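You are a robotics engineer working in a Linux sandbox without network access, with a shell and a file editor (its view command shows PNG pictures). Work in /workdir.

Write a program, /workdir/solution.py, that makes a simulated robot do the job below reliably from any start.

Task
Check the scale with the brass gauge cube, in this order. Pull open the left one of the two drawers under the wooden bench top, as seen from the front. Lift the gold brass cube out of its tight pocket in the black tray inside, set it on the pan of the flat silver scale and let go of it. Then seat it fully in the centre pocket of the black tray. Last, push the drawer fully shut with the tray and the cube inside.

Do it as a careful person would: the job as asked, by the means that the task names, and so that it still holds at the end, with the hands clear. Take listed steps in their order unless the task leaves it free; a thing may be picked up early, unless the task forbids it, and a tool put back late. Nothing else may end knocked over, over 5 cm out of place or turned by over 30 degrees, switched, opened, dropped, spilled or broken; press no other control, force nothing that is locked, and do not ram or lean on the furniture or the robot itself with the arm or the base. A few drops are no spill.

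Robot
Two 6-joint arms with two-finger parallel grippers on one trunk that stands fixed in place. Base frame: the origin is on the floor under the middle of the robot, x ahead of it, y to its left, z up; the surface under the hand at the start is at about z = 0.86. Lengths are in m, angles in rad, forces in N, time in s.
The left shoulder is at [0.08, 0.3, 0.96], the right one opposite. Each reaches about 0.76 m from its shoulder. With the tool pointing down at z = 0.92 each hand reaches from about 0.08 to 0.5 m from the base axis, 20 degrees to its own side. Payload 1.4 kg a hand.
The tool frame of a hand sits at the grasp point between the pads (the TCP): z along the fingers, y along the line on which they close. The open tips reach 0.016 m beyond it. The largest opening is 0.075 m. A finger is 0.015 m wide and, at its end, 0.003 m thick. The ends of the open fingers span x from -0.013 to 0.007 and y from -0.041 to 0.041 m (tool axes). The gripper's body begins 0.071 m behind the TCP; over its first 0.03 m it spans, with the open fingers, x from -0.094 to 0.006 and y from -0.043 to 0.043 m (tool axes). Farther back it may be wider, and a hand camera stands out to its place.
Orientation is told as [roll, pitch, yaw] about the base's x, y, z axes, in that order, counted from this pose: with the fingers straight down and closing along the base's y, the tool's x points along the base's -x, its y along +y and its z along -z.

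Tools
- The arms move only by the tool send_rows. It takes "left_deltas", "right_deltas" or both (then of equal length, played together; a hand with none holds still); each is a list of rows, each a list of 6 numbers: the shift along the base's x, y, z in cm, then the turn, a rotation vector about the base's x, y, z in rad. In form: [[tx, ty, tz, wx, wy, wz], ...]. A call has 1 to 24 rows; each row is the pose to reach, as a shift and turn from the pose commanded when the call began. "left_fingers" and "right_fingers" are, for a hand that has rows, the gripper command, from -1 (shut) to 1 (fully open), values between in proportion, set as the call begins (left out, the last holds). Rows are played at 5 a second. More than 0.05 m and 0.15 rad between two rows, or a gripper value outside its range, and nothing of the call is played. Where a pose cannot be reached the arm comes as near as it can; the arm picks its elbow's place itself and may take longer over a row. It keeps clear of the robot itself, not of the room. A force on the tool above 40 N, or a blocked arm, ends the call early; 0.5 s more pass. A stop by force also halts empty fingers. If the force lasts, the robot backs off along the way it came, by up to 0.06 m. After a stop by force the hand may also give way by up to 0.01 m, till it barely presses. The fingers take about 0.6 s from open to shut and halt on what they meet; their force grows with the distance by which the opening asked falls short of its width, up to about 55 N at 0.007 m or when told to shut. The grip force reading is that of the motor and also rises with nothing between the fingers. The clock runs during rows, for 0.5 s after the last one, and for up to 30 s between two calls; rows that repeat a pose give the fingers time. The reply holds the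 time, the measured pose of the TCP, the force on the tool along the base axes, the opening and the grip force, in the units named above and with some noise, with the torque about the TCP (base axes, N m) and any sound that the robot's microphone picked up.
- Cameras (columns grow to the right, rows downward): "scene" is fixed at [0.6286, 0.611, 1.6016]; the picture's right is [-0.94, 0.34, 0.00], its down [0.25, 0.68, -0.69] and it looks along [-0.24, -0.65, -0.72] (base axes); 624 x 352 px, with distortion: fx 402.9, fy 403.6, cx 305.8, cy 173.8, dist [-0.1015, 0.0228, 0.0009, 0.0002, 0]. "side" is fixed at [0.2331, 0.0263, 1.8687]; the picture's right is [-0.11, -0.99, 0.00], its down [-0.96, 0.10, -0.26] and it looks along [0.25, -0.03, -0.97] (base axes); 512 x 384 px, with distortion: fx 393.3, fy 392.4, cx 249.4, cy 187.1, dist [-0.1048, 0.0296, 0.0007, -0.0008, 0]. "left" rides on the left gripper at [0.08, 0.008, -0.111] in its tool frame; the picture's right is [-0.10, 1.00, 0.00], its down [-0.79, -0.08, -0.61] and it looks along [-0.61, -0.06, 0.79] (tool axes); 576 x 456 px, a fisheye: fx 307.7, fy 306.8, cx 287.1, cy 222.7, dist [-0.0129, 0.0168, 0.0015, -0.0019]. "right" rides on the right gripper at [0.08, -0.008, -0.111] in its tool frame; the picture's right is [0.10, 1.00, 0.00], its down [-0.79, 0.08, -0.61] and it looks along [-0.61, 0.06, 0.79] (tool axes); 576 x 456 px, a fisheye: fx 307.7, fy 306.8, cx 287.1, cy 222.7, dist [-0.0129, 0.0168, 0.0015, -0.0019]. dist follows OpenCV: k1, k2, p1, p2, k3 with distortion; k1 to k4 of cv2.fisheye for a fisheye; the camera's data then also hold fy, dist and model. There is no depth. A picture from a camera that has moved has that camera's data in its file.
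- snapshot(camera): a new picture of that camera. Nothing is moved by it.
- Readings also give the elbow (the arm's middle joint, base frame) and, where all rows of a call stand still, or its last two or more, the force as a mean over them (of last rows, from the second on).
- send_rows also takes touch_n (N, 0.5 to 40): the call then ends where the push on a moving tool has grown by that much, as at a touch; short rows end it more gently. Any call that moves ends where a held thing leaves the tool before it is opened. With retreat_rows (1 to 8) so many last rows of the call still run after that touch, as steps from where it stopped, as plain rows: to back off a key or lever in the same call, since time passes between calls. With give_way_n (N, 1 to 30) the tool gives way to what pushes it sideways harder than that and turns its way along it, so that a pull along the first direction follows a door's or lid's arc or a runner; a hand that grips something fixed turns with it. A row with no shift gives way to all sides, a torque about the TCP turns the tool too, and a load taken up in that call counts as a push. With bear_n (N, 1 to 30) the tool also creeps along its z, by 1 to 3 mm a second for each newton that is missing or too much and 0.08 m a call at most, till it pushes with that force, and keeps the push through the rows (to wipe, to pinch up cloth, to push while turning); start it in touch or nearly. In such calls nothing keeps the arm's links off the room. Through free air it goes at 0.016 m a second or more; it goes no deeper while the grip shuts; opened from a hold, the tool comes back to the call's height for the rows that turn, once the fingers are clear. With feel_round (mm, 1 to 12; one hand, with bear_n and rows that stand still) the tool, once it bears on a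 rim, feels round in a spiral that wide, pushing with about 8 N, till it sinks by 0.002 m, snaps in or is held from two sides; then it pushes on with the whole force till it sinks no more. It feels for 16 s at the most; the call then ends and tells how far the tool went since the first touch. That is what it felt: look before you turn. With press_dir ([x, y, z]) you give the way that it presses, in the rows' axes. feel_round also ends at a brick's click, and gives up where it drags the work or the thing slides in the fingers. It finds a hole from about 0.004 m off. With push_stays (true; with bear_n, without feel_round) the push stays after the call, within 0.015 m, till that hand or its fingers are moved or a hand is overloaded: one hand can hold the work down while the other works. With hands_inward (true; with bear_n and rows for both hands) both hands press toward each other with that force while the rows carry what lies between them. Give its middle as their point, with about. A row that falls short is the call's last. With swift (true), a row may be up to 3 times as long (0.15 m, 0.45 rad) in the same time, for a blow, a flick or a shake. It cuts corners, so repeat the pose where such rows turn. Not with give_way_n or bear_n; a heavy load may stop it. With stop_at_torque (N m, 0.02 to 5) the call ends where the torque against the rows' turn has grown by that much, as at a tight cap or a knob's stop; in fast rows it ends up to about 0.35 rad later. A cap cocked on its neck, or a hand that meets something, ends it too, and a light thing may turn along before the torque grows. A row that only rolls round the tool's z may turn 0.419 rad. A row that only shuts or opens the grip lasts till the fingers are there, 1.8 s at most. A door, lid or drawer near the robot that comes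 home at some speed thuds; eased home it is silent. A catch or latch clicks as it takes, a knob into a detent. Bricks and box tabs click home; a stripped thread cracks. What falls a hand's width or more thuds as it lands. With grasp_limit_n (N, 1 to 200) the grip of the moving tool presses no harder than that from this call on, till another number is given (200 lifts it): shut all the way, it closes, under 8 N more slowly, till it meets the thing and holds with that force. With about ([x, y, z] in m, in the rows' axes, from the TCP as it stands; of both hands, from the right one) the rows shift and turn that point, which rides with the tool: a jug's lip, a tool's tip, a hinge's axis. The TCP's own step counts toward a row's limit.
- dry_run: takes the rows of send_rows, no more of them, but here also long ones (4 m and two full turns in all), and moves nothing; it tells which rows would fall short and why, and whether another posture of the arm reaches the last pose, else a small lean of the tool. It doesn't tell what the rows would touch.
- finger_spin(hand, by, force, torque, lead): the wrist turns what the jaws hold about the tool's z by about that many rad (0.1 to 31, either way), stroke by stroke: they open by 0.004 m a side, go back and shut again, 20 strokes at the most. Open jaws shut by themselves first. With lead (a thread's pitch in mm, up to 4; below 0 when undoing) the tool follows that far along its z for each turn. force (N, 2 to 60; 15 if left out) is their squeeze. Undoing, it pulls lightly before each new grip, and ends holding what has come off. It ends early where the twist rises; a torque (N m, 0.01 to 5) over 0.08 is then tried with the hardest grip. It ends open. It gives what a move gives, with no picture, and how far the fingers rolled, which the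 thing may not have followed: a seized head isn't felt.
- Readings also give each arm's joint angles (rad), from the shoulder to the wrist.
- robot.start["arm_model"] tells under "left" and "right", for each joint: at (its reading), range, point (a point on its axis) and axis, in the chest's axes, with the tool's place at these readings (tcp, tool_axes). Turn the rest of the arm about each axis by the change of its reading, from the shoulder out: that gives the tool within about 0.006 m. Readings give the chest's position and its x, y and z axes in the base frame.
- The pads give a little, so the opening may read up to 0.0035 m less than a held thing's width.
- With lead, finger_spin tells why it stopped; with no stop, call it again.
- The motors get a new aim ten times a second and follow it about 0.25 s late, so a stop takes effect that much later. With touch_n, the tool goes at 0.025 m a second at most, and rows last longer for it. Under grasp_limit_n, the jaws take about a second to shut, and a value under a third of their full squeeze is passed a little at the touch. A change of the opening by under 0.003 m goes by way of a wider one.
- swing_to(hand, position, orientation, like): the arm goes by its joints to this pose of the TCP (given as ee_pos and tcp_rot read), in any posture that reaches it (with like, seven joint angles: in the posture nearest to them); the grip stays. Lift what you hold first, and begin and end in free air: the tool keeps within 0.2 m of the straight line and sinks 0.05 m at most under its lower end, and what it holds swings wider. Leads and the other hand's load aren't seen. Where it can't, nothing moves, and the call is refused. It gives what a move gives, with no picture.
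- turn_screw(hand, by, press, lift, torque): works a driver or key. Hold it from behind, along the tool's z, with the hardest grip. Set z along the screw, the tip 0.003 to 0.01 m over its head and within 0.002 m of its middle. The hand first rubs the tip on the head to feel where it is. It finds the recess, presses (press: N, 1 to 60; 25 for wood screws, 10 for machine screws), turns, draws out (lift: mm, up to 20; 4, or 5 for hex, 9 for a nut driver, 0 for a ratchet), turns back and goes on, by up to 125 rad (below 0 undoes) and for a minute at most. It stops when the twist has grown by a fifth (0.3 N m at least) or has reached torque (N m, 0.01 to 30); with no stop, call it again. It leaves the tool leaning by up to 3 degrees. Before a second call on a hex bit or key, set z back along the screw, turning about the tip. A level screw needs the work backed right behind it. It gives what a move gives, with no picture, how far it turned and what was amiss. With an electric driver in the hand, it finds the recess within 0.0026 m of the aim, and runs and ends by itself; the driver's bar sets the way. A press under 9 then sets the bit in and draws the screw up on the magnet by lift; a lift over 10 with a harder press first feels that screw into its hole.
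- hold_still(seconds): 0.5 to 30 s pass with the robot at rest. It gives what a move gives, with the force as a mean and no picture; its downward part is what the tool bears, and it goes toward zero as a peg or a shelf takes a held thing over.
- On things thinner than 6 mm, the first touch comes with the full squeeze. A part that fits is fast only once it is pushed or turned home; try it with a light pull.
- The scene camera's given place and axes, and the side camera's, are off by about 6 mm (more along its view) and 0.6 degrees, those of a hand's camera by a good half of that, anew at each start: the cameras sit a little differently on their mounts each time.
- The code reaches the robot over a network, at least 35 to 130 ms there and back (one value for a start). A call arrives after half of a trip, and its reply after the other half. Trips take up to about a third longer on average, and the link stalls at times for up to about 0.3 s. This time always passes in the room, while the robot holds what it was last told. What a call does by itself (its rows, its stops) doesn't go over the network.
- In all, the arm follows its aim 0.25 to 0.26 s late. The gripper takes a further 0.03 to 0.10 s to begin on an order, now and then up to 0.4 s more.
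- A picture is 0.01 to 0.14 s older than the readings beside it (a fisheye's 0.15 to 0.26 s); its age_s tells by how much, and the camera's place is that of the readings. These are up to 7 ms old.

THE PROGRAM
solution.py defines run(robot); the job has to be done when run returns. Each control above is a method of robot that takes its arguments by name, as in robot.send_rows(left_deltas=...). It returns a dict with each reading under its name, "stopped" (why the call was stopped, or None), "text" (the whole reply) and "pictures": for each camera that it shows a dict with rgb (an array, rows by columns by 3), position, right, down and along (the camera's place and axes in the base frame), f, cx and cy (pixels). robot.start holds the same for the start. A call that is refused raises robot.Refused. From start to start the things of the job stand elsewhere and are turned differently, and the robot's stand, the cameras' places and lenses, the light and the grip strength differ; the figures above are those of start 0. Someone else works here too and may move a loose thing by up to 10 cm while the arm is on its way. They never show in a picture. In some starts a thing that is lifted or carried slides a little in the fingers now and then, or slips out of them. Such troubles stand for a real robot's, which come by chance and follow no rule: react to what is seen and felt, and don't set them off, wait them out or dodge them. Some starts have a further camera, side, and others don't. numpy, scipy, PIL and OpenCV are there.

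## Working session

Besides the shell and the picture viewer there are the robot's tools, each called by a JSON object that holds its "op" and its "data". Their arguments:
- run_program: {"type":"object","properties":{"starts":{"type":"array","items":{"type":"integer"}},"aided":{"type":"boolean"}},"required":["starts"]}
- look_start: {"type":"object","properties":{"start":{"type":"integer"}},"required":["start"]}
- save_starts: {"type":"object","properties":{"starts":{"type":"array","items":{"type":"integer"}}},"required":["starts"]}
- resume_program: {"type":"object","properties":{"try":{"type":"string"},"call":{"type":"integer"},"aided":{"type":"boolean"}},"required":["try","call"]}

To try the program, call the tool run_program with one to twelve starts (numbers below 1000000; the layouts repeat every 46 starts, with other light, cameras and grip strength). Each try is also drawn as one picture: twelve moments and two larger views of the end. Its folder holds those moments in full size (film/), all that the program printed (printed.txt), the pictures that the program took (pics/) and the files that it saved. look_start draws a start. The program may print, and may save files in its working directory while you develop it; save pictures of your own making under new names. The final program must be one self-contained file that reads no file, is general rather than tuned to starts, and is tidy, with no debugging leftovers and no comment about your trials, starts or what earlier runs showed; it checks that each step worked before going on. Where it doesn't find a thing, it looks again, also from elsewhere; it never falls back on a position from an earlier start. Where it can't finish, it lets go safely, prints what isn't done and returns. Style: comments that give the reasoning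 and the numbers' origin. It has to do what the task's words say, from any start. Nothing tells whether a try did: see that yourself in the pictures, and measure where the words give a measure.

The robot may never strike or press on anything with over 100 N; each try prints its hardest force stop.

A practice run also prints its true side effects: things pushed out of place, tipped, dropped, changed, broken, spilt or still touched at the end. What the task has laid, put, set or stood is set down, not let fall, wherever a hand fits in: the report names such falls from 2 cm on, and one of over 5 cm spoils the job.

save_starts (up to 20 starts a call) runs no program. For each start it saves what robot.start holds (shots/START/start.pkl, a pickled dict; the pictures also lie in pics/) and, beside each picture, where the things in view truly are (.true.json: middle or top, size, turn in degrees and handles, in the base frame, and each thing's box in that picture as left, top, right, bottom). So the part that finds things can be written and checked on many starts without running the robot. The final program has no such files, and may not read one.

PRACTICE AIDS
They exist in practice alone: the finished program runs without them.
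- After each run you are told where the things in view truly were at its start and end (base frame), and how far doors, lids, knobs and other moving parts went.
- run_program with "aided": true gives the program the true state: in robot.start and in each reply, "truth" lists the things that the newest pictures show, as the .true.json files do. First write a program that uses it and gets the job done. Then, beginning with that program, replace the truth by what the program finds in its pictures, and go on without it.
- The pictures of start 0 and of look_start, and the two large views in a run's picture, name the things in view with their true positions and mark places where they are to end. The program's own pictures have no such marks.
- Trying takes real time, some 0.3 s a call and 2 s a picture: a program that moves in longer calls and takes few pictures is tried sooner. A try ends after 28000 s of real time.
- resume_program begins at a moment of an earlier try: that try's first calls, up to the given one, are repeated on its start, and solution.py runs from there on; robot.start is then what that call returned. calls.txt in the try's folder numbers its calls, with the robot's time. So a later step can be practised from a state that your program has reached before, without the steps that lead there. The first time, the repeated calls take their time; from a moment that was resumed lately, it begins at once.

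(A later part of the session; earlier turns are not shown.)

View /tmp/pan0.png

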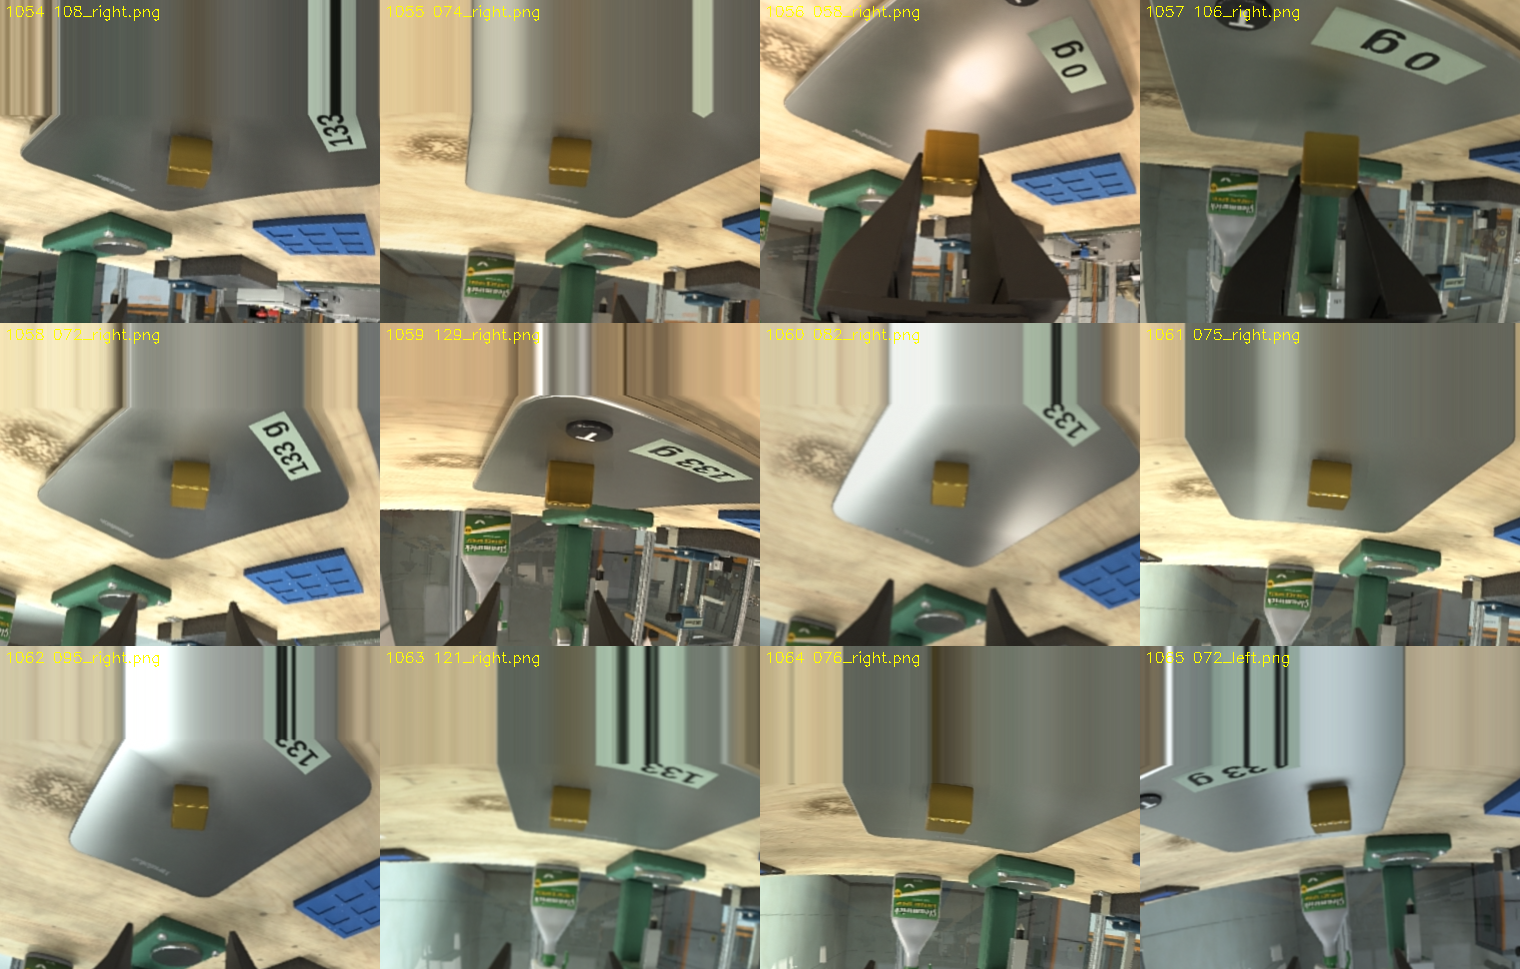

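{"op": "run_program", "data": {"starts": [1066,1067,1068,1069,1070,1071,1072,1073,1074,1075,1076,1077], "aided": false}}

```text
start 1066: the program ran to its end; ended at 279 s after 160 calls; force stops 0; side effects: none; picture: runs/056_start1066/film.png
truly, at the start (base frame, m): left inspection bench drawer middle [0.869, 0.034, 0.737], slid to 0.0 (shut 0.0, open 0.445); parts scale pan top [0.818, -0.15, 0.878], turned -90.0 degrees; parts scale tare button middle [0.714, -0.205, 0.879], slid to -0.0 (shut 0.0, open 0.002)
truly, at the end (base frame, m): left inspection bench drawer middle [0.869, 0.034, 0.737], slid to -0.0 (shut 0.0, open 0.445); brass cube middle [0.841, -0.055, 0.727], turned 91.0 degrees; parts scale pan top [0.818, -0.15, 0.878], turned -90.0 degrees; black sample tray middle centre pocket top [0.842, -0.055, 0.715], turned -89.0 degrees
truly, parts that move: left inspection bench drawer slides from 0 (shut) to 445 (open) mm: 0 at the start, 0 to 417.1 on the way, -0 at the end; parts scale tare button slides from 0 (shut) to 2 (open) mm: -0 at the start, -0 to -0 on the way, -0 at the end; press ram slides from 0 (shut) to 38 (open) mm: -0 at the start, -0 to -0 on the way, -0 at the end
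Done: open the left drawer.
Done: set the cube on the scale.
Done: seat the cube in the centre pocket.
Done: shut the drawer.

start 1067: the program ran to its end; ended at 223 s after 120 calls; force stops 1, the hardest at 40 N; side effects: none; picture: runs/056_start1067/film.png
truly, at the start (base frame, m): left inspection bench drawer middle [0.851, -0.167, 0.737], slid to 0.0 (shut 0.0, open 0.445); parts scale pan top [0.684, -0.26, 0.878], turned -135.0 degrees; parts scale tare button middle [0.572, -0.226, 0.879], slid to -0.0 (shut 0.0, open 0.002); hand brush middle [0.318, -0.502, 0.899], turned -132.0 degrees
truly, at the end (base frame, m): left inspection bench drawer middle [0.851, -0.167, 0.737], slid to -0.0 (shut 0.0, open 0.445); parts scale pan top [0.684, -0.26, 0.878], turned -135.0 degrees; hand brush middle [0.318, -0.502, 0.899], turned -132.0 degrees; inspection card middle [0.537, -0.636, 0.86], turned -131.0 degrees; right inspection bench drawer middle [0.35, -0.667, 0.737], slid to 0.0 (shut 0.0, open 0.445)
truly, parts that move: left inspection bench drawer slides from 0 (shut) to 445 (open) mm: 0 at the start, 0 to 429 on the way, -0 at the end; parts scale tare button slides from 0 (shut) to 2 (open) mm: -0 at the start, -0 to -0 on the way, -0 at the end; right inspection bench drawer slides from 0 (shut) to 445 (open) mm: 0 at the start, 0 to 0 on the way, 0 at the end; press ram slides from 0 (shut) to 38 (open) mm: -0 at the start, -0 to -0 on the way, -0 at the end; press lever turns from 0 (shut) to 90 (open) degrees: -0 at the start, -0 to -0 on the way, -0 at the end
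Done: open the left drawer.
Done: set the cube on the scale.
Done: seat the cube in the centre pocket.
Done: shut the drawer.

start 1068: the program ran to its end; ended at 250 s after 137 calls; force stops 0; side effects: none; picture: runs/056_start1068/film.png
truly, at the start (base frame, m): left inspection bench drawer middle [0.819, 0.084, 0.737], slid to 0.0 (shut 0.0, open 0.445); parts scale pan top [0.768, -0.1, 0.878], turned -90.0 degrees; parts scale tare button middle [0.664, -0.155, 0.879], slid to -0.0 (shut 0.0, open 0.002); blue cube tray middle [0.74, 0.15, 0.865], turned -90.0 degrees; hand brush middle [0.68, -0.53, 0.899], turned -87.0 degrees; parts scale middle [0.75, -0.1, 0.869], turned -90.0 degrees
truly, at the end (base frame, m): left inspection bench drawer middle [0.819, 0.084, 0.737], slid to -0.0 (shut 0.0, open 0.445); parts scale pan top [0.768, -0.1, 0.878], turned -90.0 degrees
truly, parts that move: left inspection bench drawer slides from 0 (shut) to 445 (open) mm: 0 at the start, 0 to 321.7 on the way, -0 at the end; parts scale tare button slides from 0 (shut) to 2 (open) mm: -0 at the start, -0 to -0 on the way, -0 at the end; press ram slides from 0 (shut) to 38 (open) mm: -0 at the start, -0 to -0 on the way, -0 at the end; press lever turns from 0 (shut) to 90 (open) degrees: -0 at the start, -0 to -0 on the way, -0 at the end; right inspection bench drawer slides from 0 (shut) to 445 (open) mm: 0 at the start, 0 to 0 on the way, 0 at the end
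Setback: the fingers missed the handle.
Done: open the left drawer.
Done: set the cube on the scale.
Done: seat the cube in the centre pocket.
Done: shut the drawer.

start 1069: the program ran to its end; ended at 494 s after 313 calls; force stops 0; side effects: none; picture: runs/056_start1069/film.png
truly, at the start (base frame, m): left inspection bench drawer middle [0.819, 0.184, 0.737], slid to 0.0 (shut 0.0, open 0.445); parts scale pan top [0.768, 0.0, 0.878], turned -90.0 degrees; hand brush middle [0.68, -0.43, 0.899], turned -87.0 degrees; parts scale tare button middle [0.664, -0.055, 0.879], slid to -0.0 (shut 0.0, open 0.002)
truly, at the end (base frame, m): left inspection bench drawer middle [0.819, 0.184, 0.737], slid to -0.0 (shut 0.0, open 0.445); brass cube middle [0.902, 0.04, 0.727], turned 90.0 degrees; parts scale pan top [0.768, 0.0, 0.878], turned -90.0 degrees
truly, parts that move: left inspection bench drawer slides from 0 (shut) to 445 (open) mm: 0 at the start, 0 to 374.6 on the way, -0 at the end; parts scale tare button slides from 0 (shut) to 2 (open) mm: -0 at the start, -0 to -0 on the way, -0 at the end; press ram slides from 0 (shut) to 38 (open) mm: -0 at the start, -0 to -0 on the way, -0 at the end; press lever turns from 0 (shut) to 90 (open) degrees: -0 at the start, -0 to -0 on the way, -0 at the end
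Done: open the left drawer.
Setback: the cube has slipped out of the fingers.
Done: set the cube on the scale.
Setback: the fingers have only the top of the cube.
Setback: the fingers have only the top of the cube.
Setback: the fingers have only the top of the cube.
Setback: the cube has slipped out of the fingers.
Done: seat the cube in the centre pocket.
Done: shut the drawer.

start 1070: the program ran to its end; ended at 272 s after 154 calls; force stops 1, the hardest at 40 N; side effects: none; picture: runs/056_start1070/film.png
truly, at the start (base frame, m): left inspection bench drawer middle [0.851, -0.167, 0.737], slid to 0.0 (shut 0.0, open 0.445); parts scale pan top [0.684, -0.26, 0.878], turned -135.0 degrees; parts scale tare button middle [0.572, -0.226, 0.879], slid to -0.0 (shut 0.0, open 0.002); hand brush middle [0.318, -0.502, 0.899], turned -132.0 degrees
truly, at the end (base frame, m): left inspection bench drawer middle [0.851, -0.167, 0.737], slid to -0.0 (shut 0.0, open 0.445); brass cube middle [0.669, -0.31, 0.727], turned -135.0 degrees; parts scale pan top [0.684, -0.26, 0.878], turned -135.0 degrees; black sample tray middle centre pocket top [0.669, -0.311, 0.715], turned -135.0 degrees; hand brush middle [0.318, -0.502, 0.899], turned -132.0 degrees; inspection card middle [0.537, -0.636, 0.86], turned -131.0 degrees; right inspection bench drawer middle [0.35, -0.667, 0.737], slid to 0.0 (shut 0.0, open 0.445)
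truly, parts that move: left inspection bench drawer slides from 0 (shut) to 445 (open) mm: 0 at the start, 0 to 415 on the way, -0 at the end; parts scale tare button slides from 0 (shut) to 2 (open) mm: -0 at the start, -0 to -0 on the way, -0 at the end; right inspection bench drawer slides from 0 (shut) to 445 (open) mm: 0 at the start, 0 to 0 on the way, 0 at the end; press ram slides from 0 (shut) to 38 (open) mm: -0 at the start, -0 to -0 on the way, -0 at the end; press lever turns from 0 (shut) to 90 (open) degrees: -0 at the start, -0 to -0 on the way, -0 at the end
Done: open the left drawer.
Setback: the scale has been moved.
Done: set the cube on the scale.
Done: seat the cube in the centre pocket.
Done: shut the drawer.

start 1071: the program ran to its end; ended at 458 s after 275 calls; force stops 0; side effects: none; picture: runs/056_start1071/film.png
truly, at the start (base frame, m): left inspection bench drawer middle [0.869, 0.034, 0.737], slid to 0.0 (shut 0.0, open 0.445); parts scale pan top [0.818, -0.15, 0.878], turned -90.0 degrees; parts scale tare button middle [0.714, -0.205, 0.879], slid to -0.0 (shut 0.0, open 0.002)
truly, at the end (base frame, m): left inspection bench drawer middle [0.869, 0.034, 0.737], slid to -0.0 (shut 0.0, open 0.445); brass cube middle [0.906, -0.11, 0.727], turned -89.0 degrees; parts scale pan top [0.818, -0.15, 0.878], turned -90.0 degrees
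truly, parts that move: left inspection bench drawer slides from 0 (shut) to 445 (open) mm: 0 at the start, 0 to 426.3 on the way, -0 at the end; parts scale tare button slides from 0 (shut) to 2 (open) mm: -0 at the start, -0 to -0 on the way, -0 at the end; press ram slides from 0 (shut) to 38 (open) mm: -0 at the start, -0 to -0 on the way, -0 at the end
Done: open the left drawer.
Setback: the fingers did not close squarely on the cube.
Done: set the cube on the scale.
Done: seat the cube in the centre pocket.
Done: shut the drawer.

start 1072: the program ran to its end; ended at 285 s after 161 calls; force stops 0; side effects: none; picture: runs/056_start1072/film.png
truly, at the start (base frame, m): left inspection bench drawer middle [0.851, -0.096, 0.737], slid to 0.0 (shut 0.0, open 0.445); parts scale pan top [0.684, -0.19, 0.878], turned -135.0 degrees; parts scale tare button middle [0.572, -0.155, 0.879], slid to -0.0 (shut 0.0, open 0.002); parts scale middle [0.672, -0.177, 0.869], turned -135.0 degrees; hand brush middle [0.318, -0.432, 0.899], turned -132.0 degrees; inspection card middle [0.537, -0.566, 0.86], turned -131.0 degrees; right inspection bench drawer middle [0.35, -0.596, 0.737], slid to 0.0 (shut 0.0, open 0.445); reject dish middle [0.467, -0.721, 0.881], turned -135.0 degrees; ink pad middle [0.679, -0.707, 0.868], turned -135.0 degrees
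truly, at the end (base frame, m): left inspection bench drawer middle [0.851, -0.096, 0.737], slid to -0.0 (shut 0.0, open 0.445); brass cube middle [0.832, -0.063, 0.727], turned -45.0 degrees; parts scale pan top [0.684, -0.19, 0.878], turned -135.0 degrees; hand brush middle [0.318, -0.432, 0.899], turned -132.0 degrees; microfibre cloth middle [0.131, -0.741, 0.863]; inspection card middle [0.537, -0.566, 0.86], turned -131.0 degrees; right inspection bench drawer middle [0.35, -0.596, 0.737], slid to 0.0 (shut 0.0, open 0.445); reject dish middle [0.467, -0.721, 0.881], turned -135.0 degrees
truly, parts that move: left inspection bench drawer slides from 0 (shut) to 445 (open) mm: 0 at the start, 0 to 421.9 on the way, -0 at the end; parts scale tare button slides from 0 (shut) to 2 (open) mm: -0 at the start, -0 to -0 on the way, -0 at the end; right inspection bench drawer slides from 0 (shut) to 445 (open) mm: 0 at the start, 0 to 0 on the way, 0 at the end; press ram slides from 0 (shut) to 38 (open) mm: -0 at the start, -0 to -0 on the way, -0 at the end; press lever turns from 0 (shut) to 90 (open) degrees: -0 at the start, -0 to -0 on the way, -0 at the end
Done: open the left drawer.
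Done: set the cube on the scale.
Done: seat the cube in the centre pocket.
Done: shut the drawer.

start 1073: the program ran to its end; ended at 405 s after 225 calls; force stops 0; side effects: none; picture: runs/056_start1073/film.png
truly, at the start (base frame, m): left inspection bench drawer middle [0.886, -0.131, 0.737], slid to 0.0 (shut 0.0, open 0.445); parts scale pan top [0.72, -0.225, 0.878], turned -135.0 degrees; hand brush middle [0.353, -0.467, 0.899], turned -132.0 degrees; parts scale tare button middle [0.607, -0.19, 0.879], slid to -0.0 (shut 0.0, open 0.002)
truly, at the end (base frame, m): left inspection bench drawer middle [0.886, -0.131, 0.737], slid to 0.0 (shut 0.0, open 0.445); brass cube middle [0.887, -0.363, 0.727], turned 135.0 degrees; parts scale pan top [0.72, -0.225, 0.878], turned -135.0 degrees; hand brush middle [0.353, -0.467, 0.899], turned -132.0 degrees; microfibre cloth middle [0.166, -0.777, 0.863]; right inspection bench drawer middle [0.386, -0.632, 0.737], slid to 0.0 (shut 0.0, open 0.445); inspection card middle [0.573, -0.601, 0.86], turned -131.0 degrees
truly, parts that move: left inspection bench drawer slides from 0 (shut) to 445 (open) mm: 0 at the start, 0 to 438 on the way, 0 at the end; parts scale tare button slides from 0 (shut) to 2 (open) mm: -0 at the start, -0 to -0 on the way, -0 at the end; right inspection bench drawer slides from 0 (shut) to 445 (open) mm: 0 at the start, 0 to 0 on the way, 0 at the end; press ram slides from 0 (shut) to 38 (open) mm: -0 at the start, -0 to -0 on the way, -0 at the end; press lever turns from 0 (shut) to 90 (open) degrees: -0 at the start, -0 to -0 on the way, -0 at the end
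Done: open the left drawer.
Setback: the tray has been moved.
Setback: the cube is not where it was.
Done: set the cube on the scale.
Done: seat the cube in the centre pocket.
Done: shut the drawer.

start 1074: the program ran to its end; ended at 220 s after 126 calls; force stops 0; side effects: none; picture: runs/056_start1074/film.png
truly, at the start (base frame, m): left inspection bench drawer middle [0.819, 0.184, 0.737], slid to 0.0 (shut 0.0, open 0.445); parts scale pan top [0.768, 0.0, 0.878], turned -90.0 degrees; hand brush middle [0.68, -0.43, 0.899], turned -87.0 degrees; parts scale tare button middle [0.664, -0.055, 0.879], slid to -0.0 (shut 0.0, open 0.002)
truly, at the end (base frame, m): left inspection bench drawer middle [0.819, 0.184, 0.737], slid to -0.0 (shut 0.0, open 0.445); brass cube middle [0.927, 0.039, 0.727], turned 0.0 degrees; parts scale pan top [0.768, 0.0, 0.878], turned -90.0 degrees
truly, parts that move: left inspection bench drawer slides from 0 (shut) to 445 (open) mm: 0 at the start, 0 to 382 on the way, -0 at the end; parts scale tare button slides from 0 (shut) to 2 (open) mm: -0 at the start, -0 to -0 on the way, -0 at the end; press ram slides from 0 (shut) to 38 (open) mm: -0 at the start, -0 to -0 on the way, -0 at the end; press lever turns from 0 (shut) to 90 (open) degrees: -0 at the start, -0 to -0 on the way, -0 at the end
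Done: open the left drawer.
Done: set the cube on the scale.
Done: seat the cube in the centre pocket.
Done: shut the drawer.

start 1075: the program ran to its end; ended at 326 s after 196 calls; force stops 0; side effects: none; picture: runs/056_start1075/film.png
truly, at the start (base frame, m): left inspection bench drawer middle [0.869, 0.034, 0.737], slid to 0.0 (shut 0.0, open 0.445); parts scale pan top [0.818, -0.15, 0.878], turned -90.0 degrees
truly, at the end (base frame, m): left inspection bench drawer middle [0.869, 0.034, 0.737], slid to -0.0 (shut 0.0, open 0.445); parts scale pan top [0.818, -0.15, 0.878], turned -90.0 degrees
truly, parts that move: left inspection bench drawer slides from 0 (shut) to 445 (open) mm: 0 at the start, 0 to 419.3 on the way, -0 at the end; parts scale tare button slides from 0 (shut) to 2 (open) mm: -0 at the start, -0 to -0 on the way, -0 at the end; press ram slides from 0 (shut) to 38 (open) mm: -0 at the start, -0 to -0 on the way, -0 at the end
Done: open the left drawer.
Done: set the cube on the scale.
Done: seat the cube in the centre pocket.
Done: shut the drawer.

start 1076: the program ran to its end; ended at 280 s after 156 calls; force stops 0; side effects: none; picture: runs/056_start1076/film.png
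truly, at the start (base frame, m): left inspection bench drawer middle [0.816, -0.131, 0.737], slid to 0.0 (shut 0.0, open 0.445); parts scale pan top [0.649, -0.225, 0.878], turned -135.0 degrees; parts scale tare button middle [0.537, -0.19, 0.879], slid to -0.0 (shut 0.0, open 0.002); hand brush middle [0.283, -0.467, 0.899], turned -132.0 degrees; parts scale middle [0.636, -0.212, 0.869], turned -135.0 degrees; inspection card middle [0.502, -0.601, 0.86], turned -131.0 degrees; right inspection bench drawer middle [0.315, -0.632, 0.737], slid to 0.0 (shut 0.0, open 0.445)
truly, at the end (base frame, m): left inspection bench drawer middle [0.816, -0.131, 0.737], slid to -0.0 (shut 0.0, open 0.445); brass cube middle [0.749, -0.148, 0.727], turned 48.0 degrees; parts scale pan top [0.649, -0.225, 0.878], turned -135.0 degrees; hand brush middle [0.283, -0.467, 0.899], turned -132.0 degrees; inspection card middle [0.502, -0.601, 0.86], turned -131.0 degrees; right inspection bench drawer middle [0.315, -0.632, 0.737], slid to 0.0 (shut 0.0, open 0.445); reject dish middle [0.431, -0.757, 0.881], turned -135.0 degrees; microfibre cloth middle [0.096, -0.777, 0.863]; parts scale tare button middle [0.537, -0.19, 0.879], slid to -0.0 (shut 0.0, open 0.002)
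truly, parts that move: left inspection bench drawer slides from 0 (shut) to 445 (open) mm: 0 at the start, 0 to 427.3 on the way, -0 at the end; parts scale tare button slides from 0 (shut) to 2 (open) mm: -0 at the start, -0 to -0 on the way, -0 at the end; right inspection bench drawer slides from 0 (shut) to 445 (open) mm: 0 at the start, 0 to 0 on the way, 0 at the end; press ram slides from 0 (shut) to 38 (open) mm: -0 at the start, -0 to -0 on the way, -0 at the end; press lever turns from 0 (shut) to 90 (open) degrees: -0 at the start, -0 to -0 on the way, -0 at the end
Done: open the left drawer.
Done: set the cube on the scale.
Done: seat the cube in the centre pocket.
Done: shut the drawer.

start 1077: the program ran to its end; ended at 445 s after 252 calls; force stops 0; side effects: none; picture: runs/056_start1077/film.png
truly, at the start (base frame, m): left inspection bench drawer middle [0.819, -0.016, 0.737], slid to 0.0 (shut 0.0, open 0.445); parts scale pan top [0.768, -0.2, 0.878], turned -90.0 degrees; parts scale tare button middle [0.664, -0.255, 0.879], slid to -0.0 (shut 0.0, open 0.002)
truly, at the end (base frame, m): left inspection bench drawer middle [0.819, -0.016, 0.737], slid to -0.0 (shut 0.0, open 0.445); brass cube middle [0.795, -0.251, 0.727], turned 90.0 degrees; parts scale pan top [0.768, -0.2, 0.878], turned -90.0 degrees
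truly, parts that move: left inspection bench drawer slides from 0 (shut) to 445 (open) mm: 0 at the start, 0 to 382.2 on the way, -0 at the end; parts scale tare button slides from 0 (shut) to 2 (open) mm: -0 at the start, -0 to -0 on the way, -0 at the end; press ram slides from 0 (shut) to 38 (open) mm: -0 at the start, -0 to -0 on the way, -0 at the end; press lever turns from 0 (shut) to 90 (open) degrees: -0 at the start, -0 to -0 on the way, -0 at the end
Done: open the left drawer.
Setback: the scale is not where it was.
Setback: the scale is not where it was.
Done: set the cube on the scale.
Setback: the tray is not where it was.
Done: seat the cube in the centre pocket.
Done: shut the drawer.
```

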